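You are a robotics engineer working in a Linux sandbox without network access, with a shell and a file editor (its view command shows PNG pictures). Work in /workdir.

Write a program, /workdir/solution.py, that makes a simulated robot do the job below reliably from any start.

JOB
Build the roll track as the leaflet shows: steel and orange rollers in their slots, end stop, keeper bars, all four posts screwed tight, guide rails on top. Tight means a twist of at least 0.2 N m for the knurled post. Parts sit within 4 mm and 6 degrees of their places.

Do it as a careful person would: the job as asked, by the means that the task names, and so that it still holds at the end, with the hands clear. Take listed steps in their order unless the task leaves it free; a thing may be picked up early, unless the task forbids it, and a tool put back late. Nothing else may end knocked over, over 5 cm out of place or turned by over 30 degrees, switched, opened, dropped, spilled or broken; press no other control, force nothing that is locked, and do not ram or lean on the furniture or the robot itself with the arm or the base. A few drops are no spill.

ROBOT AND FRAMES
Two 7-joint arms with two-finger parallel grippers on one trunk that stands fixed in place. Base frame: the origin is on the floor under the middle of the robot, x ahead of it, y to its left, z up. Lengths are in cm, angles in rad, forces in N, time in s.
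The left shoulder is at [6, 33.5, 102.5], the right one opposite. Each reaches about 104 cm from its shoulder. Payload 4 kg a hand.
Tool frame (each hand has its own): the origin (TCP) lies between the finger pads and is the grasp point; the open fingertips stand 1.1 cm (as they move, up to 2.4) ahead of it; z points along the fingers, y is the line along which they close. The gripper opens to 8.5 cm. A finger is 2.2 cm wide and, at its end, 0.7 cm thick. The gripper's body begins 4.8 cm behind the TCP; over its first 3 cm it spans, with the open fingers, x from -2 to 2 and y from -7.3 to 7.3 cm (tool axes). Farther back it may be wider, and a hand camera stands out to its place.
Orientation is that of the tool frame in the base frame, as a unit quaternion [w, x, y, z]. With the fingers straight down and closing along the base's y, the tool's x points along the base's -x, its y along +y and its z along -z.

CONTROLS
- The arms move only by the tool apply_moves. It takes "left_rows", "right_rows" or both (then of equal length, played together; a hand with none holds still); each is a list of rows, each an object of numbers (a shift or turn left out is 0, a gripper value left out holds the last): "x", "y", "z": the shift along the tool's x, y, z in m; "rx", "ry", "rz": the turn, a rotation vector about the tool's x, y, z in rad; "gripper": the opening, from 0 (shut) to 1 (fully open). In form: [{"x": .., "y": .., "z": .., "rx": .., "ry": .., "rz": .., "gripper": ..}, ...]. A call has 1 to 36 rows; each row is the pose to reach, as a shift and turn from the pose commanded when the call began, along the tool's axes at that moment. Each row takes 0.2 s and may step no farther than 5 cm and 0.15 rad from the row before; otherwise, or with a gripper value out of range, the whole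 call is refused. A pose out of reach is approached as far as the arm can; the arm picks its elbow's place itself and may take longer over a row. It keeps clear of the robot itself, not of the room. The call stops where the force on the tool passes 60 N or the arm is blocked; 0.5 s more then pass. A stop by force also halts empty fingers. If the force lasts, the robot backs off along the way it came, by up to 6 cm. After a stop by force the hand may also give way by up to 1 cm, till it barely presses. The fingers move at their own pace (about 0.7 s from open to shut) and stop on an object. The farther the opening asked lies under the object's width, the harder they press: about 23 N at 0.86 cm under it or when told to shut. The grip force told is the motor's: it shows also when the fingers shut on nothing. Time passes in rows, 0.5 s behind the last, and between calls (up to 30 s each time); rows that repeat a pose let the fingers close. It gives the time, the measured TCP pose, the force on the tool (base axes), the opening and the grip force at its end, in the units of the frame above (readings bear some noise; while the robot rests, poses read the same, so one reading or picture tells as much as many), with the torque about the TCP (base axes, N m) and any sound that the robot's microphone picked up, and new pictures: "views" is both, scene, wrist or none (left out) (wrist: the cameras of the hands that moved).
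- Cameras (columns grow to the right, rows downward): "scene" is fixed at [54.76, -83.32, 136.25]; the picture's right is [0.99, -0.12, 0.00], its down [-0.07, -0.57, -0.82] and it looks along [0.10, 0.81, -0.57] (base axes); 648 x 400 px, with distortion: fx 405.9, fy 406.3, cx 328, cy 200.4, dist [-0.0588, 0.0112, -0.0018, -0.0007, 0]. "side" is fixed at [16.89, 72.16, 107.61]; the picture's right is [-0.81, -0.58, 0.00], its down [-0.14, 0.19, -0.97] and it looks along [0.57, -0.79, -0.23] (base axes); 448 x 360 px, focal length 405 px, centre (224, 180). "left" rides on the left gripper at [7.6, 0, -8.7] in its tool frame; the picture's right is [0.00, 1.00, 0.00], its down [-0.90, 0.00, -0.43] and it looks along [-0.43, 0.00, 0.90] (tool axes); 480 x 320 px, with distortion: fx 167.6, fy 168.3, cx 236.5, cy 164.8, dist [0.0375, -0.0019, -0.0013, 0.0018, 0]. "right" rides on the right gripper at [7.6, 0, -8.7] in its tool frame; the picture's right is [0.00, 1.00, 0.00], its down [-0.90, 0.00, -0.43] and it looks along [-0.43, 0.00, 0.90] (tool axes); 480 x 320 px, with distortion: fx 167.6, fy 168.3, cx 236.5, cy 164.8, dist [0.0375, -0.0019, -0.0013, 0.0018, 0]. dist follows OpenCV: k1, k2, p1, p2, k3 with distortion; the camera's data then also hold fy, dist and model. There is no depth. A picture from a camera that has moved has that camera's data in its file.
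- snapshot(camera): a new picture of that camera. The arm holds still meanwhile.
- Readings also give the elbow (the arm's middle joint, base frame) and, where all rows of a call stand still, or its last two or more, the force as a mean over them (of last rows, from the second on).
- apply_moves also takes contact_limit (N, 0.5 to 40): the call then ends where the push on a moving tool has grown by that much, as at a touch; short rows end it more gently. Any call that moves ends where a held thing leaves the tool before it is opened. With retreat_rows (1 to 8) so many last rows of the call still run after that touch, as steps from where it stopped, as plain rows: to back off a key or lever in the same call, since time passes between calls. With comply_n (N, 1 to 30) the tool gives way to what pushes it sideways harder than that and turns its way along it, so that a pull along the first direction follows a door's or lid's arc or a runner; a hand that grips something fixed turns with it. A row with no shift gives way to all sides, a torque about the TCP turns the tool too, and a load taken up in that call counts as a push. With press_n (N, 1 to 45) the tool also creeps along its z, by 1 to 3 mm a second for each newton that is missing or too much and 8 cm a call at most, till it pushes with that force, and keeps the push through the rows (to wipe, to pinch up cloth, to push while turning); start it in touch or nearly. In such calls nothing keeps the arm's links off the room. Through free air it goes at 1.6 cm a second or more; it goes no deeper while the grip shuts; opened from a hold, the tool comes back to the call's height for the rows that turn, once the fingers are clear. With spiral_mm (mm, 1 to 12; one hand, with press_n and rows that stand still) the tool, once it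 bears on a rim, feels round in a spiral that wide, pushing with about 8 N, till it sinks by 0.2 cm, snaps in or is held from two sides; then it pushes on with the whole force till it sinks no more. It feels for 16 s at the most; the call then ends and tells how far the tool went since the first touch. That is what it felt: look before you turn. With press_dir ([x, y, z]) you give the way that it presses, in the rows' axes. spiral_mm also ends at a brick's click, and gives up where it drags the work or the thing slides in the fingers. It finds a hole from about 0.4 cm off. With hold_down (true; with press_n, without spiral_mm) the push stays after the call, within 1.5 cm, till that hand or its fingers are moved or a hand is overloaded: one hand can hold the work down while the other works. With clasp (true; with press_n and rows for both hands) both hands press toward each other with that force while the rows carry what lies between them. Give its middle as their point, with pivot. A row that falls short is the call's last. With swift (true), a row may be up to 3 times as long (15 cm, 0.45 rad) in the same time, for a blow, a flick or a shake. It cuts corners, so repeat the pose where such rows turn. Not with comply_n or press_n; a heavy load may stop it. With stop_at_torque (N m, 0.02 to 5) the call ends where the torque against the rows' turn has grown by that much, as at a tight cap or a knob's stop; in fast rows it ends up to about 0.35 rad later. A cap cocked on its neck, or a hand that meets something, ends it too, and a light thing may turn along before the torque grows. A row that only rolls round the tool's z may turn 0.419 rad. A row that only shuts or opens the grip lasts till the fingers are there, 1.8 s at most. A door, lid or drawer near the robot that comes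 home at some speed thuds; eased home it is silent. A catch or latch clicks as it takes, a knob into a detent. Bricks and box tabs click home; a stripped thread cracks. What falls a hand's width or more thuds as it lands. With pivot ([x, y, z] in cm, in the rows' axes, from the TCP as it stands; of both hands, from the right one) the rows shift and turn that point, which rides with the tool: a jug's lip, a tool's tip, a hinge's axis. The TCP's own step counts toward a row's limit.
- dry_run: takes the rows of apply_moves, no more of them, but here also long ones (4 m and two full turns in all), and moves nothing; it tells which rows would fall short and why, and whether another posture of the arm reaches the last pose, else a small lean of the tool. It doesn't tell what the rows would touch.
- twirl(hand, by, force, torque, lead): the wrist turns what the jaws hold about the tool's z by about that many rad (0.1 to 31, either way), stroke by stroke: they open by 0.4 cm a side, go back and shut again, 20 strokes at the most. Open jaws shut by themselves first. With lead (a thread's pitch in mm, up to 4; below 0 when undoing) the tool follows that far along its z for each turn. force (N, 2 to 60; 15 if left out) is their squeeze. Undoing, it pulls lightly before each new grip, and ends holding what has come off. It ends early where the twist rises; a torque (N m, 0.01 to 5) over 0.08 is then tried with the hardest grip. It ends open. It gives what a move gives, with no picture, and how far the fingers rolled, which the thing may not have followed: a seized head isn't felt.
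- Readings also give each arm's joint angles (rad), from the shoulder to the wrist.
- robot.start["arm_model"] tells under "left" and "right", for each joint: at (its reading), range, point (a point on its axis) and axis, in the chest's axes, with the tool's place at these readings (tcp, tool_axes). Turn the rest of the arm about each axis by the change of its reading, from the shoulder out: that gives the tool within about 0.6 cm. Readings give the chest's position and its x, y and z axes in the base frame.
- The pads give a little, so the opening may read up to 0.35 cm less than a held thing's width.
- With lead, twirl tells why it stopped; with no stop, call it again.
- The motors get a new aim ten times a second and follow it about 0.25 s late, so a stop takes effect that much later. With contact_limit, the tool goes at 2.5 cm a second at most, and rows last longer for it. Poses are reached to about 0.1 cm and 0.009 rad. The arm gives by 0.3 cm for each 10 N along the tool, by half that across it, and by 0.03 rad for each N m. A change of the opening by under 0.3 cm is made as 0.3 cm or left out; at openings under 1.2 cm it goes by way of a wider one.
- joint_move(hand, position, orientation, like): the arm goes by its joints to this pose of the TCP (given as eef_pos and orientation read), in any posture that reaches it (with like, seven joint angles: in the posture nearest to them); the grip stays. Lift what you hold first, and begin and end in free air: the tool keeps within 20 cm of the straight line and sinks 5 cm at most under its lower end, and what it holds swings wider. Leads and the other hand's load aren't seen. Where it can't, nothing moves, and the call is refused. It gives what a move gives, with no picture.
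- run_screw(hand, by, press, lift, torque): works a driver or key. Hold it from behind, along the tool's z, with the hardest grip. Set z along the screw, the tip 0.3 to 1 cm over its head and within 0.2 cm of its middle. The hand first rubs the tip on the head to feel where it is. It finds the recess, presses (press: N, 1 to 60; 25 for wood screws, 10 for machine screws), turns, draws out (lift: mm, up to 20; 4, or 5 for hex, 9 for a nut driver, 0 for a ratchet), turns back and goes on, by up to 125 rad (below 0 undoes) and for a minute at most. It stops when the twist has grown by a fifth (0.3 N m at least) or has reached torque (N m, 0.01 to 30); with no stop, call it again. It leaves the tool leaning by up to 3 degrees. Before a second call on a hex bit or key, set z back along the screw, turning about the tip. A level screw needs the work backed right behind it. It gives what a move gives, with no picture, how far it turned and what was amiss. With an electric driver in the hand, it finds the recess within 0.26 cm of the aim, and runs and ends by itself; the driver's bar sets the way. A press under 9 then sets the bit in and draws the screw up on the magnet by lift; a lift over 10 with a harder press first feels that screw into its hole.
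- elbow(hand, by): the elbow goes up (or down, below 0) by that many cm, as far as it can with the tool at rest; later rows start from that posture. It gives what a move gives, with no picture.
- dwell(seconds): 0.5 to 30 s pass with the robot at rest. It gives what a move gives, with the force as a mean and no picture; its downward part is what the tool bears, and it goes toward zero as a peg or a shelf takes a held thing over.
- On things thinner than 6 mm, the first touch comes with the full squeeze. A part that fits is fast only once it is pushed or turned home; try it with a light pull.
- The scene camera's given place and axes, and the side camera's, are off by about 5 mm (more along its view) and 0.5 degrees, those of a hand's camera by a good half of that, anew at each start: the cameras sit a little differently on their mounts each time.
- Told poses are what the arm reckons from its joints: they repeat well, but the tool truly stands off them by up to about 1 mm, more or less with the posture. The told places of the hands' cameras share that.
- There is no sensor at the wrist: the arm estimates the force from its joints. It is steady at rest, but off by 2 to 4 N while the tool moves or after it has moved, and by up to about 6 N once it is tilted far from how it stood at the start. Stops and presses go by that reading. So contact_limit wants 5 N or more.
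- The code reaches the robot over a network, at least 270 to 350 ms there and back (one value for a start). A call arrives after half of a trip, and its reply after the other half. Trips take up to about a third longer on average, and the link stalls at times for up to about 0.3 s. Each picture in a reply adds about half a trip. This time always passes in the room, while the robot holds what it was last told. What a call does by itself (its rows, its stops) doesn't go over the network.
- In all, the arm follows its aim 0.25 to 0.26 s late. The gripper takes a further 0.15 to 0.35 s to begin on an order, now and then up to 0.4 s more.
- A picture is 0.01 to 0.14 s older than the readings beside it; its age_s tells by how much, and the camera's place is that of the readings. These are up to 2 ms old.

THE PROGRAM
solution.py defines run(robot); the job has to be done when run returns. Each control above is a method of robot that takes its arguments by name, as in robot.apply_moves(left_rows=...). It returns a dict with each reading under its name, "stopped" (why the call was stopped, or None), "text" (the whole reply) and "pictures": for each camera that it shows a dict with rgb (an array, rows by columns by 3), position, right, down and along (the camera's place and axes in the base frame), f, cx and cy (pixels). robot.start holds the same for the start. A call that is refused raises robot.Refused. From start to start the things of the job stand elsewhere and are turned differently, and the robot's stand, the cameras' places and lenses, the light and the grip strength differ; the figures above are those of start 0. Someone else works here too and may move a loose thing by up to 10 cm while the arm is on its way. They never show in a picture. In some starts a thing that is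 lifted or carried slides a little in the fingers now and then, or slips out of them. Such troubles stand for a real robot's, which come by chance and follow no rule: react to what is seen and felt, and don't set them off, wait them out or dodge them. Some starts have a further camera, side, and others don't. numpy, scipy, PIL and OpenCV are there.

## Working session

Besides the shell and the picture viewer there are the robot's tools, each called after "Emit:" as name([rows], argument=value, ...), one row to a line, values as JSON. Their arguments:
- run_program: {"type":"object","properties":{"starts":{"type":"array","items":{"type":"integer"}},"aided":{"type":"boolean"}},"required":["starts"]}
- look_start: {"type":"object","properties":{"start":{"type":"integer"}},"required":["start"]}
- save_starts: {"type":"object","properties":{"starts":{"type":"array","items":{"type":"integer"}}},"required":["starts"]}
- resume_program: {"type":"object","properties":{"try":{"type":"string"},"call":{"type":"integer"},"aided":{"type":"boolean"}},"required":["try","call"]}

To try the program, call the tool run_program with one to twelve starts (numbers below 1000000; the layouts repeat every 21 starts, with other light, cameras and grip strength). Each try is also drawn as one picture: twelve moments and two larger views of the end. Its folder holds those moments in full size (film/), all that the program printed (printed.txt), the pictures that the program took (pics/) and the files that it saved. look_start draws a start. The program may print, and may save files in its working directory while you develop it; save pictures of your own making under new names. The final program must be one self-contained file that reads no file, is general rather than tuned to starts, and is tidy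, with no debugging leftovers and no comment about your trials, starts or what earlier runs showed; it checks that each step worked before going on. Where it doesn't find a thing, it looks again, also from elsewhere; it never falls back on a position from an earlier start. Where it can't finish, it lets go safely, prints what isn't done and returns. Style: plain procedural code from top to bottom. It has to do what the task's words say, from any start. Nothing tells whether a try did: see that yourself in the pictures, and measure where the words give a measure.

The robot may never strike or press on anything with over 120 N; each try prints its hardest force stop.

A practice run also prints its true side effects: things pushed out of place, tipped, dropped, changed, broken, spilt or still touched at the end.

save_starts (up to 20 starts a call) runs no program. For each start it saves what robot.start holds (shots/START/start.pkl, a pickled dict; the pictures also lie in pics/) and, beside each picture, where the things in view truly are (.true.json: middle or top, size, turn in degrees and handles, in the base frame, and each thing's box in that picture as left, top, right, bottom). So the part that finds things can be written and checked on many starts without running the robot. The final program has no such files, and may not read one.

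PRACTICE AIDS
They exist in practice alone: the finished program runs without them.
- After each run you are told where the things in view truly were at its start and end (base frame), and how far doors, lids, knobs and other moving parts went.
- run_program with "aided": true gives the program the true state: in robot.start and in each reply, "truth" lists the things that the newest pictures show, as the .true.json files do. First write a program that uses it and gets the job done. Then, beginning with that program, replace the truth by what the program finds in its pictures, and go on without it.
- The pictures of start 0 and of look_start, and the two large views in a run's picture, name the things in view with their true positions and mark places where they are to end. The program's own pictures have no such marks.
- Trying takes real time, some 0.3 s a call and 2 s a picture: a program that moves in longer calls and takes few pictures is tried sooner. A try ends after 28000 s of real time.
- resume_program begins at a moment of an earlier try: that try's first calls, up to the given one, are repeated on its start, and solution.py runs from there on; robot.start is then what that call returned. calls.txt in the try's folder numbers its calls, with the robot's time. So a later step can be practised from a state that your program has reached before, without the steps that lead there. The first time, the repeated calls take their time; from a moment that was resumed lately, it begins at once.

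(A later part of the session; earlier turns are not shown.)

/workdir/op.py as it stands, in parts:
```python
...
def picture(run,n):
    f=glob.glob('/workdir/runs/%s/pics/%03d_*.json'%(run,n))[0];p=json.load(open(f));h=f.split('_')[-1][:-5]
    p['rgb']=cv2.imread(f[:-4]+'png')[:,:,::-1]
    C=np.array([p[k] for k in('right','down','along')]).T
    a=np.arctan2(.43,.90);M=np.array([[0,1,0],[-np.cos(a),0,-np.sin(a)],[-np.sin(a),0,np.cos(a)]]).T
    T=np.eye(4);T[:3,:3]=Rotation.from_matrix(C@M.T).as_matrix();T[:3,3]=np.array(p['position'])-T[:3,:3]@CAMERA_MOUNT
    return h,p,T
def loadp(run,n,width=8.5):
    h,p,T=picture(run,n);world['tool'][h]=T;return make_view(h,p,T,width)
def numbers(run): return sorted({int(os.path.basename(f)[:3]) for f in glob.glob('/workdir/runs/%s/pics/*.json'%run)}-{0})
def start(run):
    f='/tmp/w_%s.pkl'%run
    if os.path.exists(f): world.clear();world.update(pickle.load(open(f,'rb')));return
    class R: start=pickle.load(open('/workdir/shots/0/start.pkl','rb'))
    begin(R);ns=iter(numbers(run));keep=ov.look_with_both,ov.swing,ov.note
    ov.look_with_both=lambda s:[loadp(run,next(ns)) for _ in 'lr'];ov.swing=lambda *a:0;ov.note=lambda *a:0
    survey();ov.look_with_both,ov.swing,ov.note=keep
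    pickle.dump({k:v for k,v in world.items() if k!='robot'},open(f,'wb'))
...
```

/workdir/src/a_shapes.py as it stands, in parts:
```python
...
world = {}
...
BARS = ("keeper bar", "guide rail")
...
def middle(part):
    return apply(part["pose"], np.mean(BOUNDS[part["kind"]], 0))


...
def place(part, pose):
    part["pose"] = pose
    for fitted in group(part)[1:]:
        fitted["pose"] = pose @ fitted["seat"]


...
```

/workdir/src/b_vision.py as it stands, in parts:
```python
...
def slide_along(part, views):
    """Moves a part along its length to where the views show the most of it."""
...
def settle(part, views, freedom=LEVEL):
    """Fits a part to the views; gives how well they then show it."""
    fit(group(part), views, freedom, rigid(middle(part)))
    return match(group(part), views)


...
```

View /workdir/pics/a.png

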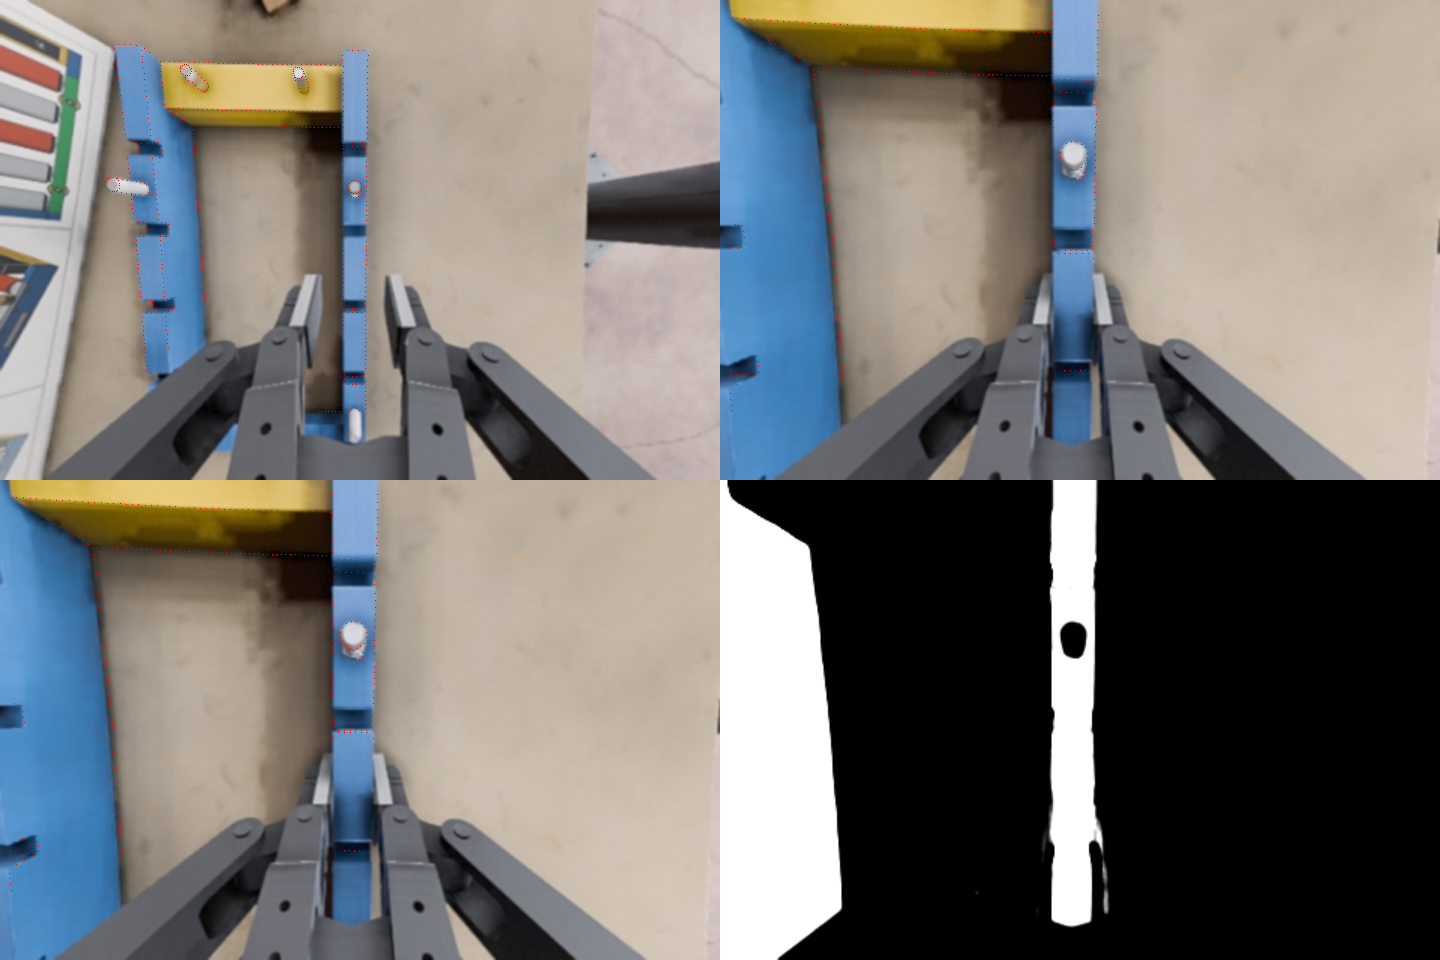

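```bash
cd /workdir && cat > t_tmp.py <<'E'
from op import *
run='023_start100';start(run)
fr=world['frame']
for p in world['parts']:
    if p['kind'] in BARS: p['lost']=True
ns=[n for n in numbers(run) if n>101 and picture(run,n)[2][2,3]<79]
p0=fr['pose']
for n in ns[:6]:
  for w in (1.55,1.6,1.65):
    place(fr,p0);v=loadp(run,n,w)
    s=settle(fr,[v]);a=fr['pose'];slide_along(fr,[v]);b=fr['pose'];o=settle(fr,[v])
    print(n,w,round(s,2),(a-p0)[:3,3].round(2),'slid',(b-a)[:3,3].round(1),round(o,2),(fr['pose']-a)[:3,3].round(1))
E
python3 t_tmp.py; sed -n 103,116p runs/023_start100/calls.txt | tr '\n' ';'
```

```text
110 1.55 0.75 [0.09 0.03 0.01] slid [-0.1 -2.1 -0. ] 0.73 [-0. -2.  0.]
110 1.6 0.74 [0.09 0.03 0.01] slid [-0.1 -2.1 -0. ] 0.72 [-0. -2.  0.]
110 1.65 0.75 [0.09 0.03 0.01] slid [-0.1 -2.1 -0. ] 0.72 [-0. -2.  0.]
128 1.55 0.76 [0.09 0.02 0.01] slid [-0.4 -5.7 -0. ] 0.86 [-0.3 -5.4  0. ]
128 1.6 0.76 [0.09 0.02 0.01] slid [-0.4 -5.7 -0. ] 0.85 [-0.3 -5.4  0. ]
128 1.65 0.76 [0.09 0.02 0.01] slid [-0.4 -5.7 -0. ] 0.86 [-0.3 -5.4  0. ]
147 1.55 0.76 [0.08 0.06 0.01] slid [-0.4 -5.7 -0. ] 0.86 [-0.4 -5.4  0. ]
147 1.6 0.76 [0.08 0.06 0.01] slid [-0.4 -5.7 -0. ] 0.86 [-0.4 -5.4  0. ]
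147 1.65 0.76 [0.08 0.06 0.01] slid [-0.4 -5.7 -0. ] 0.86 [-0.4 -5.4  0. ]
166 1.55 0.76 [0.07 0.06 0.01] slid [-0.4 -5.7 -0. ] 0.85 [-0.3 -5.4  0. ]
166 1.6 0.76 [0.07 0.06 0.01] slid [-0.4 -5.7 -0. ] 0.85 [-0.3 -5.4  0. ]
166 1.65 0.76 [0.07 0.06 0.01] slid [-0.4 -5.7 -0. ] 0.85 [-0.3 -5.4  0. ]
184 1.55 0.76 [0.08 0.03 0.01] slid [-0.4 -5.7 -0. ] 0.85 [-0.3 -5.3  0. ]
184 1.6 0.76 [0.08 0.03 0.01] slid [-0.4 -5.7 -0. ] 0.86 [-0.4 -5.4  0. ]
184 1.65 0.76 [0.08 0.03 0.01] slid [-0.4 -5.7 -0. ] 0.85 [-0.3 -5.3  0. ]
202 1.55 0.76 [0.07 0.06 0.01] slid [-0.4 -5.7 -0. ] 0.86 [-0.4 -5.4  0. ]
202 1.6 0.76 [0.07 0.06 0.01] slid [-0.4 -5.7 -0. ] 0.86 [-0.4 -5.4  0. ]
202 1.65 0.76 [0.07 0.06 0.01] slid [-0.4 -5.7 -0. ] 0.86 [-0.4 -5.4  0. ]
103 280.6 s apply_moves;104 285.4 s apply_moves;105 290.6 s apply_moves;106 291.7 s apply_moves;107 294.3 s apply_moves;108 295.3 s apply_moves;109 299.7 s apply_moves;110 300.7 s apply_moves;111 306.9 s apply_moves;112 311.8 s apply_moves;113 312.8 s apply_moves;114 314.6 s apply_moves;115 318.7 s apply_moves;116 320.3 s apply_moves;
```

```bash
cd /workdir && cat > t_tmp.py <<'E'
from op import *
ims=[]
for run in ('023_start110','023_start108'):
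    start(run);N=numbers(run);print(run,[(p['kind'][:4],middle(p)[:2].round(1).tolist()) for p in world['parts'] if p['kind'] in BARS])
    P={n:picture(run,n)[2][:3,3] for n in N}
    print(' '.join('%d(%.0f,%.0f)'%(n,*P[n][:2]) for n in N if P[n][2]<77.2 and not 28<abs(P[n][1])<45))
E
python3 t_tmp.py
```

```text
023_start110 [('keep', [60.5, -14.5]), ('keep', [60.9, 14.6]), ('guid', [55.8, -15.9]), ('guid', [57.3, 17.4])]
28(56,-16) 47(60,-19) 66(57,18) 83(61,19) 283(57,59) 298(57,59) 314(57,59) 330(61,59) 352(66,-52) 532(66,62) 554(66,-58)
023_start108 [('keep', [61.1, -14.4]), ('keep', [61.1, 12.8]), ('guid', [56.5, -14.1]), ('guid', [54.2, 13.1])]
28(56,-14) 47(61,-15) 66(54,14) 83(61,13) 281(62,47) 303(66,-55) 459(65,61) 480(66,-61)
```

```bash
cd /workdir; ls; wc -l src/*; cat mk.sh; cat fin.py; ls runs 2>/dev/null | tail -30
```

```text
__pycache__
col.py
dev.py
fin.py
final_v1.py
geo.py
geo2.py
lib0.py
mk.sh
op.py
ov.py
pics
res.sh
resume.pkl
runs
shots
shp.py
solution.py
src
src_v1
start0
t_along.py
t_any.py
t_cam.py
t_cls.py
t_col.py
t_cov.py
t_dbg.py
t_hold.py
t_hole.py
t_leaf.py
t_off.py
t_push.py
t_seat.py
t_seq.py
t_slide.py
t_stat.py
t_sv.py
t_thr.py
t_tmp.py
tools_list.py
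vis0.py
  205 src/a_shapes.py
  425 src/b_vision.py
  154 src/c_arms.py
  608 src/d_job.py
   62 src/devtail.py
   34 src/e_run.py
 1488 total
#!/bin/bash
cd /workdir; cat src/a_shapes.py src/b_vision.py src/c_arms.py src/d_job.py src/e_run.py src/devtail.py > solution.py; echo "STOP=${1:-99}" >> solution.py; echo "DROPS=dict(${2}); SEED=${3:-0}" >> solution.py; python3 -m py_compile solution.py
import re,ast
parts=[open('src/'+f).read().strip('\n') for f in('a_shapes.py','b_vision.py','c_arms.py','d_job.py','e_run.py')]
s='\n\n\n'.join(parts)+'\n'
s=''.join(l for l in s.splitlines(True) if not l.lstrip().startswith('note('))
s=re.sub(r'\n{4,}','\n\n\n',s)
open('solution.py','w').write(s)
t=ast.parse(s)
used={n.id for n in ast.walk(t) if isinstance(n,ast.Name) and isinstance(n.ctx,ast.Load)}
import builtins
top=set()
for n in t.body:
    if isinstance(n,(ast.FunctionDef,ast.ClassDef)): top.add(n.name)
    elif isinstance(n,ast.Assign): top|={x.id for y in n.targets for x in ast.walk(y) if isinstance(x,ast.Name)}
    elif isinstance(n,(ast.Import,ast.ImportFrom)): top|={(a.asname or a.name) for a in n.names}
print('unused top:',top-used-{'run'})
for f in t.body:
    if isinstance(f,ast.FunctionDef):
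        st={n.id for n in ast.walk(f) if isinstance(n,ast.Name) and isinstance(n.ctx,ast.Store)}|{a.arg for a in ast.walk(f) if isinstance(a,ast.arg)}|{g.name for g in ast.walk(f) if isinstance(g,ast.FunctionDef)}|{h.name for h in ast.walk(f) if isinstance(h,ast.ExceptHandler) and h.name}
        ld={n.id for n in ast.walk(f) if isinstance(n,ast.Name) and isinstance(n.ctx,ast.Load)}
        if st-ld-{'_',f.name}: print(f.name,'unused',st-ld-{'_',f.name})
        if ld-st-top-set(dir(builtins)): print(f.name,'UNDEFINED',ld-st-top-set(dir(builtins)))
print(len(s.splitlines()),'lines; long:',[i for i,l in enumerate(s.splitlines(),1) if len(l)>120])
014_start54
014_start58
014_start61
015_start30
015_start41
015_start5
016_start10
016_start40
016_start9
017_start10
017_start33
017_start9
018_start33
019_start33
020_start12
020_start13
021_start12
022_start33
023_start100
023_start101
023_start102
023_start103
023_start104
023_start105
023_start106
023_start107
023_start108
023_start109
023_start110
023_start111
```

```bash
cd /workdir; cat src/a_shapes.py src/b_vision.py
```

```text
"""Builds the roll track. Lengths are in cm, angles in rad, poses are 4 x 4 matrices in the base frame.

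The parts are found and measured by fitting their shapes to the pictures of the hand cameras.
The frame's far side lies beyond an upright hand, so the frame is drawn near for the work
and pushed back afterwards.
"""
from itertools import islice, product

import cv2
import numpy as np
from scipy.spatial.transform import Rotation

inv = np.linalg.inv
norm = np.linalg.norm
rad = np.radians

SIDE = {"left": 1, "right": -1}
BENCH = 74.0
world = {}


class Setback(Exception):
    """A step did not work out; it is tried again after a fresh look at the bench."""


# ---------------------------------------------------------------- poses

def rigid(shift=(0, 0, 0), turn=(0, 0, 0)):
    pose = np.eye(4)
    pose[:3, :3] = Rotation.from_rotvec(np.array(turn, float)).as_matrix()
    pose[:3, 3] = shift
    return pose


def flat(x, y, z, yaw=0.0):
    return rigid((x, y, z), (0, 0, yaw))


def apply(pose, points):
    return np.asarray(points, float) @ pose[:3, :3].T + pose[:3, 3]


def turn_of(pose):
    return Rotation.from_matrix(pose[:3, :3]).as_rotvec()


def yaw_of(pose):
    return np.arctan2(pose[1, 0], pose[0, 0])


def wrap(angle):
    return (angle + np.pi) % (2 * np.pi) - np.pi


def raised(pose, by):
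    return rigid((0, 0, by)) @ pose


# ---------------------------------------------------------------- the kit

def box(centre, size, colour):
    return np.array(centre, float), np.array(size, float) / 2, None, colour


def rod(centre, diameter, length, axis, colour):
    half = np.full(3, diameter / 2)
    half[axis] = length / 2
    return np.array(centre, float), half, axis, colour


def bar(length, width, height, holes, colour):
    return [box((0, 0, height / 2), (length, width, height), colour)] + [
        rod((x, 0, z), 0.93, 0.004, 2, "hole") for x in (-holes, holes) for z in (0, height)]


def roller(colour):
    return [rod((0, 0, 0), 3.6, 11.4, 0, colour), rod((0, 0, 0), 3.2, 12.0, 0, "dark"),
            rod((0, 0, 0), 0.8, 15.6, 0, "steel")]


# The frame's x runs from its blue end to its yellow end.
SLOTS = [-12.2 + 5.4 * i for i in range(5)]
STUDS = (-9.5, 6.7)
SIDES = (-7.1, 7.1)
TEETH = [-15.4] + [slot + s for slot in SLOTS for s in (-0.47, 0.47)] + [15.4]
SHAPES = {
    "frame": [box((0, y, 1.8), (30.8, 1.6, 3.6), "blue") for y in SIDES]
    + [box(((a + b) / 2, y, 4.05), (b - a, 1.6, 0.9), "blue")
       for y in SIDES for a, b in zip(TEETH[::2], TEETH[1::2])]
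    + [rod((x, y, 5.55), 0.8, 2.1, 2, "steel") for y in SIDES for x in STUDS]
    + [box((13.9, 0, 1.5), (3.0, 12.6, 3.0), "yellow"), box((-14.2, 0, 0.7), (2.4, 12.6, 1.4), "blue")]
    + [rod((13.9, y, 3.925), 0.66, 1.85, 2, "steel") for y in (-3.5, 3.5)],
    "steel roller": roller("steel"),
    "orange roller": roller("orange"),
    "end stop": bar(11.0, 2.2, 5.0, 3.5, "iron"),
    "keeper bar": bar(25.2, 1.6, 0.9, 8.1, "steel"),
    "guide rail": bar(25.2, 1.6, 1.2, 8.1, "green"),
    "post": [rod((0, 0, 0.75), 2.6, 1.5, 2, "brass"), rod((0, 0, 2.95), 1.46, 2.9, 2, "brass"),
             rod((0, 0, 5.2), 0.66, 1.6, 2, "brass")],
}
COUNTS = {"frame": 1, "steel roller": 3, "orange roller": 2, "end stop": 1,
          "keeper bar": 2, "guide rail": 2, "post": 4}
BARS = ("keeper bar", "guide rail")


def fingertip(width):
    """How far the fingertips stand ahead of the TCP."""
    return np.sqrt(5.71 ** 2 - (width / 2 - 0.5) ** 2) - 3.3


def gripper_shape(width):
    tip = fingertip(width)
    shape = [box((0, 0, -6.6), (4.0, 14.6, 3.0), "hand")]
    for side in (-1, 1):
        shape += [box((0, side * (width / 2 + 0.35), tip - 0.4), (2.2, 0.7, 0.8), "hand"),
                  box((0, side * (width / 2 + 0.7), tip - 2.3), (2.2, 1.4, 3.0), "hand"),
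                  box((0, side * (width / 2 + 1.6), tip - 5.4), (3.8, 3.2, 3.2), "hand")]
    return shape


def hand_shape(width):
    """The gripper with its camera and the wrist."""
    return gripper_shape(width) + [box((8.0, 0, -10.5), (4.0, 16.0, 4.5), "hand"),
                                   rod((0, 0, -21), 13.0, 22, 2, "hand")]


def corners(solid):
    signs = np.array([(x, y, z) for x in (-1, 1) for y in (-1, 1) for z in (-1, 1)])
    return solid[0] + signs * solid[1]


def extent(shape, pose=np.eye(4)):
    points = apply(pose, np.vstack([corners(solid) for solid in shape]))
    return points.min(0), points.max(0)


def filling(solid):
    """Points throughout a solid."""
    centre, half, axis, _ = solid
    points = np.stack(np.meshgrid(*[np.linspace(-h, h, 2 + int(h / 0.25)) for h in half]), -1).reshape(-1, 3)
    if axis is not None:
        across = np.arange(3) != axis
        points[:, across] /= np.maximum(norm(points[:, across] / half[across], axis=1), 1)[:, None]
    return centre + points


BOUNDS = {kind: extent(SHAPES[kind]) for kind in SHAPES}
BODIES = {kind: np.vstack([filling(solid) for solid in SHAPES[kind]]) for kind in SHAPES}


def body(part):
    return apply(part["pose"], BODIES[part["kind"]])


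def middle(part):
    return apply(part["pose"], np.mean(BOUNDS[part["kind"]], 0))


def others(*parts):
    return [p for p in world["parts"] if not p.get("lost") and not any(p is q for q in parts)]


def bodies(parts):
    return np.vstack([np.zeros((0, 3))] + [body(part) for part in parts])


def loose_parts(kind=None):
    return [p for p in world["parts"] if p["kind"] != "frame" and "seat" not in p and kind in (None, p["kind"])]


def group(part):
    """The part, and with the frame all that has been fitted to it."""
    return [part] + [p for p in world["parts"] if "seat" in p and part["kind"] == "frame"]


def place(part, pose):
    part["pose"] = pose
    for fitted in group(part)[1:]:
        fitted["pose"] = pose @ fitted["seat"]


def distances(shape, pose, points):
    """How far each point is from a shape; below 0 where it lies in it."""
    local = apply(inv(pose), points)
    least = np.full(len(points), 99.0)
    for centre, half, axis, _ in shape:
        beyond = np.abs(local - centre) - half
        if axis is not None:
            across = np.arange(3) != axis
            beyond = np.c_[beyond[:, axis], norm((local - centre)[:, across], axis=1) - half[across][0]]
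        least = np.minimum(least, norm(np.maximum(beyond, 0), axis=1) + np.minimum(beyond.max(1), 0))
    return least


def clearance(shape, pose, points):
    return distances(shape, pose, points).min(initial=99.0)


def overlap(part):
    """The share of the part that would lie well inside other parts or the bench."""
    points = body(part)[::7]
    gaps = [distances(SHAPES[p["kind"]], p["pose"], points) for p in others(*group(part))]
    return np.mean(np.min(gaps + [points[:, 2] - BENCH + 0.1], 0) < -0.3)


# ---------------------------------------------------------------- pictures

CAMERA_MOUNT = (7.6, 0, -8.7)


def ramp(value, low, high):
    return np.clip((value - low) / (high - low), 0, 1)


def camera(view):
    return view["slack"] @ view["told"] @ world["mount"][view["hand"]]


def pixels(view, points):
    """Pixels of points that are given in the camera's axes."""
    depth = np.maximum(points[..., 2], 1e-3)
    x, y = np.clip(points[..., 0] / depth, -2.2, 2.2), np.clip(points[..., 1] / depth, -2.2, 2.2)
    k1, k2, p1, p2 = view["dist"][:4]
    r = x * x + y * y
    scale = 1 + k1 * r + k2 * r * r
    return np.stack([x * scale + 2 * p1 * x * y + p2 * (r + 2 * x * x),
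                     y * scale + p1 * (r + 2 * y * y) + 2 * p2 * x * y], -1) * view["focal"] + view["centre"]


def project(view, points):
    return pixels(view, apply(inv(camera(view)), points))


def sample(image, places, method=cv2.INTER_LINEAR):
    return cv2.remap(image, places.astype(np.float32), None, method)


def bench_grid(height, step=0.25):
    x, y = np.meshgrid(np.arange(40, 100, step), np.arange(-72, 72, step), indexing="ij")
    return np.stack([x, y, np.full_like(x, BENCH + height)], -1)


def uncovered(view, hulls):
    """1 at the pixels that lie clear of these convex bodies, else 0."""
    covered = np.zeros(view["image"].shape[:2], np.uint8)
    for points in hulls:
        cv2.fillConvexPoly(covered, cv2.convexHull(project(view, points).round().astype(np.int32)), 1)
    return 1 - cv2.dilate(covered, np.ones((7, 7), np.uint8)).astype(np.float32)


def make_view(hand, picture, tool, width):
    """A picture with its camera, the pixels that the gripper leaves open, and a map for each colour."""
    told = np.eye(4)
    told[:3, :3] = Rotation.from_matrix(np.array([picture[k] for k in ("right", "down", "along")]).T).as_matrix()
    told[:3, 3] = apply(tool, CAMERA_MOUNT)
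    rgb = picture["rgb"].astype(np.float32)
    view = {"hand": hand, "told": told, "slack": np.eye(4), "image": cv2.GaussianBlur(rgb, (0, 0), 0.6),
            "focal": np.array([picture["f"], picture.get("fy", picture["f"])]),
            "centre": np.array([picture["cx"], picture["cy"]]), "dist": picture.get("dist", np.zeros(5))}
    view["open"] = np.pad(uncovered(view, [apply(tool, corners(s)) for s in gripper_shape(width)])[5:-5, 5:-5], 5)

    # Colours are judged against the bench top, which takes out the light and the camera's cast.
    log = np.log(cv2.GaussianBlur(rgb, (0, 0), 0.9) + 8)
    tones = np.dstack([log[..., 0] - log[..., 1], log[..., 2] - log[..., 1], log.max(2)])
    places = project(view, bench_grid(0, 1.0)[12:50, 14:-14])
    seen = sample(tones, places)[sample(view["open"], places) > 0.99]
    bench = world["bench tone"].setdefault(hand, np.median(seen, 0))
    alike = seen[norm((seen - bench)[:, :2], axis=1) < 0.08]
    red, blue, light = np.moveaxis(tones - (np.median(alike, 0) if len(alike) > 30 else bench), 2, 0)
    grey = ramp(blue - red - 0.06 * light, 0.07, 0.15) * ramp(red, -0.3, -0.2)
    view["colours"] = {
        "blue": ramp(-red, 0.15, 0.3) * ramp(blue, 0.15, 0.3),
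        "green": ramp(-red, 0.15, 0.35) * ramp(-blue, -0.08, 0.05),
        "orange": ramp(red, 0.33, 0.5),
        "brass": (ramp(np.maximum(0.3 * light, 1.1 * light) - blue, 0.15, 0.35)
                  * ramp(-red, -0.48, -0.36) * ramp(red, -0.1, 0.02)),
        "yellow": ramp(-blue, 0.12, 0.25) * ramp(light, -0.4, -0.15) * ramp(-np.abs(red), -0.3, -0.18),
        "steel": grey * ramp(light, -1.3, -0.9),
        "iron": grey * ramp(-light, -0.1, 0.15),
        "dark": grey * ramp(-light, 0.5, 0.9),
        "bench": ramp(-np.hypot(red, blue), -0.08, -0.04) * ramp(light, -0.7, -0.4),
    }
    return view


# ---------------------------------------------------------------- fitting shapes to pictures

def cast(parts, origin, rays):
    """Depth, colour and surface normal of what each ray meets first."""
    depth = np.full(len(rays), 1e9)
    colours = np.full(len(rays), "", "U8")
    normals = np.zeros((len(rays), 3))
    for part in parts:
        start, local = apply(inv(part["pose"]), origin), rays @ part["pose"][:3, :3] + 1e-12
        ends = (np.array(BOUNDS[part["kind"]])[:, None] - start) / local
        index = np.flatnonzero(ends.min(0).max(1) <= ends.max(0).min(1))
        way = local[index]
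        for centre, half, axis, colour in SHAPES[part["kind"]] if len(index) else ():
            offset = start - centre
            ends = np.array([(-half - offset) / way, (half - offset) / way])
            near, far = ends.min(0), ends.max(0)
            if axis is None:
                enter, leave, normal = near.max(1), far.min(1), np.eye(3)[near.argmax(1)]
            else:
                across = np.arange(3) != axis
                radius = half[across][0]
                a, b = (way[:, across] ** 2).sum(1), way[:, across] @ offset[across]
                square = b * b - a * (offset[across] @ offset[across] - radius ** 2)
                root = np.sqrt(np.maximum(square, 0))
                enter = np.maximum((-b - root) / a, near[:, axis])
                leave = np.minimum(np.where(square > 0, (root - b) / a, -1e9), far[:, axis])
                normal = np.where((enter > near[:, axis])[:, None],
                                  (offset + way * enter[:, None]) * across / radius, np.eye(3)[axis])
            hit = (enter <= leave) & (enter > 0) & (enter < depth[index] - 1e-6)
            depth[index[hit]], colours[index[hit]] = enter[hit], colour
            normals[index[hit]] = normal[hit] @ part["pose"][:3, :3].T
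    return depth, colours, normals


def outline(kind, eye, gap):
    """Points and tangents along a shape's edges, and along its contours as seen from eye."""
    def spread(length, least):
        count = max(least, int(length / gap))
        return (np.arange(count)[:, None] + 0.5) / max(count, 1) * 2 - 1

    axes = np.eye(3)
    points, tangents = [], []
    for centre, half, axis, _ in SHAPES[kind]:
        for a in range(3) if axis is None else [axis]:
            b, c = (a + 1) % 3, (a + 2) % 3
            if axis is None:
                offsets = [s * half[b] * axes[b] + t * half[c] * axes[c] for s in (-1, 1) for t in (-1, 1)]
            else:
                look = eye - centre
                opening = np.arccos(min(1, half[b] / (np.hypot(look[b], look[c]) + 1e-9)))
                offsets = [half[b] * (np.cos(t) * axes[b] + np.sin(t) * axes[c])
                           for t in np.arctan2(look[c], look[b]) + np.array([-opening, opening])]
                t = np.pi * spread(6.3 * half[b], 16)
                for end in (-half[a], half[a]) if half[a] > 0.01 else (0,):
                    points.append(centre + end * axes[a] + half[b] * (np.cos(t) * axes[b] + np.sin(t) * axes[c]))
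                    tangents.append(np.cos(t) * axes[c] - np.sin(t) * axes[b])
            for offset in offsets:
                steps = spread(2 * half[a], 2 if axis is None else 0) * (half[a] - 0.1)
                points.append(centre + offset + steps * axes[a])
                tangents.append(np.tile(axes[a], (len(steps), 1)))
    return np.vstack(points), np.vstack(tangents)


def visible_edges(part, view, scene):
    """A part's edge points that the view shows: places in the part, normals in the picture, colours on both sides."""
    eye = camera(view)[:3, 3]
    pose = part["pose"]
    gap = np.clip(norm(eye - pose[:3, 3]) / 70, 0.2, 0.6)
    local, tangents = outline(part["kind"], apply(inv(pose), eye), gap)
    points, tangents = apply(pose, local), tangents @ pose[:3, :3].T
    places = project(view, points)
    distance = norm(points - eye, axis=1)
    rays = (points - eye) / distance[:, None]
    aside = np.cross(rays, tangents)
    keep = (sample(view["open"], places[None])[0] > 0.99) & (norm(aside, axis=1) > 0.25) & (distance < 48)
    local, points, tangents, places, distance, rays, aside = (
        v[keep] for v in (local, points, tangents, places, distance, rays, aside))
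    aside /= norm(aside, axis=1)[:, None] * view["focal"][0]
    depth, colours, faces = cast(scene, eye, np.vstack([rays, rays - aside, rays + aside]))
    depth, colours, faces = depth.reshape(3, -1), colours.reshape(3, -1), faces.reshape(3, -1, 3)
    keep = (depth[0] > distance - 0.06) & (np.abs(depth[1:] - distance).min(0) < 0.9)
    keep &= depth[1:].min(0) > distance - 1.5
    keep &= ((colours[1] != colours[2]) | (np.abs((faces[1] * faces[2]).sum(1)) < 0.8)
             | (np.abs(depth[1] - depth[2]) > 1.5))
    normals = (project(view, points + 0.01 * tangents) - places)[:, ::-1] * (-1, 1)
    normals /= norm(normals, axis=1)[:, None] + 1e-12
    return local[keep], normals[keep], colours[1][keep], colours[2][keep]


def colour_step(view, lines, behind, ahead):
    """How well each spot on the search lines shows the change from one colour to the other."""
    step = np.zeros(lines.shape[:2])
    for name in set(behind) | set(ahead):
        if name in view["colours"]:
            sign = (ahead == name).astype(float) - (behind == name)
            step += sign[:, None] * sample(view["colours"][name], lines)
    sides = np.isin(behind, list(view["colours"])).astype(int) + np.isin(ahead, list(view["colours"]))
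    return (step[:, 6:] - step[:, :-6]) / np.maximum(sides, 1)[:, None]


def find_edges(view, places, normals, behind, ahead, reach):
    """Offset along each normal to the picture's edge, and its weight: by colour from afar, then by contrast."""
    offsets = np.arange(-reach - 2, reach + 2.01, 0.5)
    lines = places[:, None] + offsets[:, None] * normals[:, None]
    if reach > 3:
        strength = colour_step(view, lines, behind, ahead)
    else:
        along = normals[:, None, ::-1] * (1, -1)
        image = sum(sample(view["image"], lines + k * along, cv2.INTER_CUBIC) for k in (-1, 0, 1)) / 3
        strength = norm(image[:, 4:-2] - image[:, 2:-4], axis=2) / 25
    offsets = offsets[3:-3]
    peaks = (strength[:, 1:-1] >= strength[:, :-2]) & (strength[:, 1:-1] > strength[:, 2:])
    merit = np.where(peaks, strength[:, 1:-1] * np.exp(-0.5 * (offsets[1:-1] / reach) ** 2), 0)
    best = merit.argmax(1) + 1
    a, b, c = (strength[np.arange(len(best)), best + k] for k in (-1, 0, 1))
    found = offsets[best] + np.clip(0.25 * (a - c) / np.minimum(a - 2 * b + c, -1e-6), -0.5, 0.5)
    return found, (merit.max(1) > 0) * np.clip(b, 0, 1) / (1 + (found / (0.4 * reach)) ** 2)


def fit(parts, views, freedom, pivot=None, mounts=False, reaches=(9, 7, 5, 4, 2.5, 2, 1.5, 1.5)):
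    """Moves the parts till their edges lie on those in the views; with mounts, the cameras' mounts too.

    freedom is the doubt in shift and turn. Each part turns about its own place, or all as one about pivot.
    Gives how closely the edges agree in the end, from 0 to 1.
    """
    scene = parts + others(*parts)
    pivots = [rigid(p["pose"][:3, 3]) if pivot is None else pivot for p in parts]
    blocks = [i if pivot is None else 0 for i in range(len(parts))]
    doubt = np.array([freedom] * len(parts) + [np.array([0.25, 0.25, 0.6] + [0.006] * 3) * (1 if mounts else 1e-4)] * 2
                     + [np.array([0.04] * 3 + [0.0005] * 3) * (1 if mounts else 1e-3)] * len(views)).ravel()
    total = np.zeros(len(doubt))
    edges = {}
    for stage, reach in enumerate(reaches):
        matrix, vector, agreement = np.diag(doubt ** -2), -total * doubt ** -2, []
        for v, view in enumerate(views):
            eye = camera(view)
            for i, part in enumerate(parts):
                if stage % 2 == 0:
                    edges[v, i] = visible_edges(part, view, scene)
                local, normals, behind, ahead = edges[v, i]
                if len(local) < 4:
                    continue
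                points = apply(part["pose"], local)
                places = project(view, points)
                offsets, weights = find_edges(view, places, normals, behind, ahead, reach)
                slope = np.stack([((project(view, points + d) - places) * normals).sum(1)
                                  for d in np.eye(3) * 1e-3], 1) * 1e3
                rows = np.zeros((len(points), len(doubt)))
                for block, about, sign in ((blocks[i], pivots[i], 1), (len(parts) + (view["hand"] == "left"), eye, -1),
                                           (len(parts) + 2 + v, rigid(eye[:3, 3]), -1)):
                    rows[:, 6 * block:6 * block + 3] = sign * slope @ about[:3, :3]
                    rows[:, 6 * block + 3:6 * block + 6] = sign * np.cross(points - about[:3, 3], slope) @ about[:3, :3]
                matrix += rows.T @ (rows * weights[:, None])
                vector += rows.T @ (weights * offsets)
                agreement += list(weights)
        step = np.linalg.solve(matrix, vector)
        total += step
        nudges = [rigid(s[:3], s[3:]) for s in step.reshape(-1, 6)]
        for part, about, block in zip(parts, pivots, blocks):
            part["pose"] = about @ nudges[block] @ inv(about) @ part["pose"]
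        if mounts:
            for view, nudge in zip(views, nudges[len(parts) + 2:]):
                about = rigid(camera(view)[:3, 3])
                view["slack"] = about @ nudge @ inv(about) @ view["slack"]
            for hand, nudge in zip(("right", "left"), nudges[len(parts):]):
                world["mount"][hand] = world["mount"][hand] @ nudge
    return sum(agreement) / (len(agreement) + 8)


def support(parts, views):
    """For the parts' visible edge points: how well the views show each, and its weight, which favours the ends."""
    scene = parts + others(*parts)
    shown, weights = [], []
    for view, part in product(views, parts):
        local, normals, behind, ahead = visible_edges(part, view, scene)
        keep = (behind != ahead) & (behind != "hole") & (ahead != "hole")
        if keep.any():
            places = project(view, apply(part["pose"], local[keep]))
            lines = places[:, None] + np.arange(-2.5, 2.6, 0.5)[:, None] * normals[keep, None]
            shown += list(ramp(colour_step(view, lines, behind[keep], ahead[keep]).max(1), 0.1, 0.5))
            along = project(view, apply(part["pose"], local[keep] + (0.01, 0, 0))) - places
            across = ((along * normals[keep]).sum(1) / (norm(along, axis=1) + 1e-9)) ** 2
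            weights += list(1 + across * (6 if part["kind"] in BARS else 0))
    return np.array(shown), np.array(weights)


def match(parts, views):
    """How well the views show the parts at their poses, from 0 to 1."""
    shown, weights = support(parts, views)
    return shown @ weights / (weights.sum() + 8)


def slide_along(part, views):
    """Moves a part along its length to where the views show the most of it."""
    start = part["pose"]
    poses = [start @ rigid((shift, 0, 0)) for shift in np.arange(-9, 9.1, 0.3)]
    merits = []
    for pose in poses:
        place(part, pose)
        shown, weights = support([part], views)
        merits.append((shown - 0.5) @ weights)
    place(part, poses[np.argmax(merits)])


def go_by_holes(part, view):
    """Corrects a bar along its length by its holes. Gives False where they should show and don't."""
    local, normals, behind, ahead = visible_edges(part, view, others())
    rim = (behind == "hole") | (ahead == "hole")
    if part["kind"] not in BARS or rim.sum() < 12:
        return True
    poses = [part["pose"] @ rigid((shift, 0, 0)) for shift in np.linspace(-1.5, 1.5, 61)]
    contrasts = [find_edges(view, project(view, apply(pose, local[rim])), normals[rim], None, None, 2)[1].mean()
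                 for pose in poses]
    note("holes", part["kind"], rim.sum(), round(contrasts[30], 2), round(max(contrasts), 2), round(np.argmax(contrasts) * 0.05 - 1.5, 2))
    if max(contrasts) > max(contrasts[30] + 0.2, 0.45):
        part["pose"] = poses[np.argmax(contrasts)]
    return max(contrasts) > 0.2


# ---------------------------------------------------------------- finding parts

SEEN = 0.45
# Doubt in shift and turn: of a part that lies level, and of one that has fallen.
LEVEL = (2.0, 2.0, 0.01, 1e-4, 1e-4, 0.2)
FALLEN = (2.0, 2.0, 2.0, 0.2, 0.2, 0.2)
# How many pixels off an edge is looked for, stage by stage, when a fit is already close.
CLOSE = (3, 2.5, 2.5, 2, 1.5, 1.5)


def rests(kind):
    """The poses in which a part can lie on the bench, the proper one first."""
    if "roller" in kind:
        return [rigid((0, 0, 2.35))]
    turns = {"frame": [], "post": [(0, rad(100), 0)], "end stop": [(np.pi / 2, 0, 0), (0, np.pi / 2, 0)]}
    poses = [np.eye(4)] + [rigid(turn=turn) for turn in turns.get(kind, [(np.pi / 2, 0, 0)])]
    return [raised(pose, -apply(pose, BODIES[kind])[:, 2].min()) for pose in poses]


def bench_map(views, colour, height, unseen, known=()):
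    """How much each place at this height over the bench shows the colour, apart from the known parts."""
    hulls = [apply(p["pose"], corners(solid)) for p in known for solid in SHAPES[p["kind"]] if solid[3] == colour]
    total, seen = 0.01 * unseen, 0.01
    for view in views:
        places = project(view, bench_grid(height))
        weight = sample(view["open"] * uncovered(view, hulls), places)
        total, seen = total + weight * sample(view["colours"][colour], places), seen + weight
    return total / seen


def guesses(part, rest, views, near, radius):
    """Free poses at which the part's footprint fits the colour map, the best first."""
    kind = part["kind"]
    colour = SHAPES[kind][0][3]
    span = int(norm(np.abs(extent(SHAPES[kind], rest)).max(0)[:2]) * 4) + 7
    x, y = np.meshgrid(*[np.arange(-span, span + 1) / 4] * 2, indexing="ij")
    eye = np.array([0, 0, 1e4])
    rays = np.c_[x.ravel(), y.ravel(), np.zeros(x.size)] - eye
    depth, colours, _ = cast([{"kind": kind, "pose": rest}], eye, rays / 1e4)
    inside = (colours == colour).reshape(x.shape).astype(np.float32)
    ring = cv2.dilate(inside, np.ones((11, 11))) - cv2.dilate(inside, np.ones((3, 3)))
    kernel = inside / inside.sum() - 0.8 * ring / ring.sum()
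    height = np.mean(1e4 - depth[colours == colour])
    shown = bench_map(views, colour, 0.6 * height + 0.4 * extent(SHAPES[kind], rest)[0][2], 0.2, others(*group(part)))
    yaws = np.arange(0.0, 180 if np.allclose(inside, inside[::-1]) else 360, 4)
    scores = [cv2.filter2D(shown, -1, cv2.warpAffine(kernel, cv2.getRotationMatrix2D((span, span), yaw, 1), x.shape))
              for yaw in yaws]
    grid = bench_grid(0)
    best, turn = np.max(scores, 0), np.argmax(scores, 0)
    best[norm(grid[..., :2] - near[:2], axis=2) > radius] = 0
    while best.max() > 0.2:
        cell = np.unravel_index(best.argmax(), best.shape)
        best[norm(grid - grid[cell], axis=2) < 2.5] = 0
        for flip in (0, np.pi) if kind == "frame" else (0,):
            pose = flat(*grid[cell], rad(yaws[turn[cell]]) + flip) @ rest
            if kind == "frame" or overlap({"kind": kind, "pose": pose}) < 0.25:
                yield pose


def settle(part, views, freedom=LEVEL):
    """Fits a part to the views; gives how well they then show it."""
    fit(group(part), views, freedom, rigid(middle(part)))
    return match(group(part), views)


def track(part, views):
    """Measures a part anew about where it is thought to be; gives how well the views show it."""
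    before = part["pose"]
    score, pose = settle(part, views), part["pose"]
    if score < 0.85 and part["kind"] != "post":
        slide_along(part, views)
        other = settle(part, views)
        if other > score + 0.08:
            note("along", round(score, 2), round(other, 2), (part["pose"] - pose)[:3, 3].round(2))
            score, pose = other, part["pose"]
    note("track", part["kind"], round(score, 2), (pose - before)[:3, 3].round(2), round(np.degrees(wrap(yaw_of(pose) - yaw_of(before))), 2))
    place(part, before if score < SEEN else pose)
    return score


def fallen_starts(part, views, radius):
    """Poses from which to fit a part that may lie any way up, and on top of other things."""
    near, top = middle(part), bodies(others(part))[:, 2].max() - BENCH
    starts = [part["pose"]]
    for rest, height in product(rests(part["kind"]), np.arange(0, top + 0.5, 1.5)):
        slant = min(height / (0.4 * np.ptp(extent(SHAPES[part["kind"]], rest), axis=0)[0]), 0.5)
        for guess in islice(guesses(part, raised(rest, height), views, near, radius), 2):
            centre = flat(*middle({**part, "pose": guess}), yaw_of(guess @ inv(rest)))
            starts += [centre @ rigid(turn=(0, pitch, 0)) @ inv(centre) @ guess for pitch in {0, -slant, slant}]
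    return starts


def find(part, views, radius, anyhow=False, least=1.1):
    """Searches the views for a part: on the bench the right way up, or else anyhow."""
    kind, before = part["kind"], part["pose"]
    part["lost"] = True
    level = LEVEL[:2] + (0.3 if "roller" in kind else 0.01,) + LEVEL[3:]
    trials = [(guess, level) for guess in islice(guesses(part, rests(kind)[0], views, middle(part), radius), 4)]
    if anyhow:
        trials.append((before, LEVEL))
    if anyhow and kind != "frame":
        trials += [(start, FALLEN) for start in fallen_starts(part, views, radius)]
    best, pose = least, before
    for start, freedom in trials:
        place(part, start)
        if settle(part, views, freedom) < 0.35:
            continue
        agreement = fit(group(part), views, freedom, rigid(middle(part)), reaches=CLOSE)
        score = match(group(part), views)
        merit = score + 2 * agreement - 0.25 * (freedom is FALLEN)
        if merit > best and score > SEEN and overlap(part) < 0.1:
            best, pose = merit, part["pose"]
        if best > 2.0:
            break
    note("find", kind, len(trials), round(best, 2), middle({**part, "pose": pose}).round(2), pose[2, :3].round(2), round(np.degrees(yaw_of(pose))))
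    part["lost"] = pose is before
    place(part, pose)


def in_view(part, views):
    """Whether some view has a good share of the part in the open."""
    points = body(part)[::20]
    return any(sample(view["open"], project(view, points)[None]).mean() > 0.5
               and norm(camera(view)[:3, 3] - middle(part)) < 42 for view in views)
```

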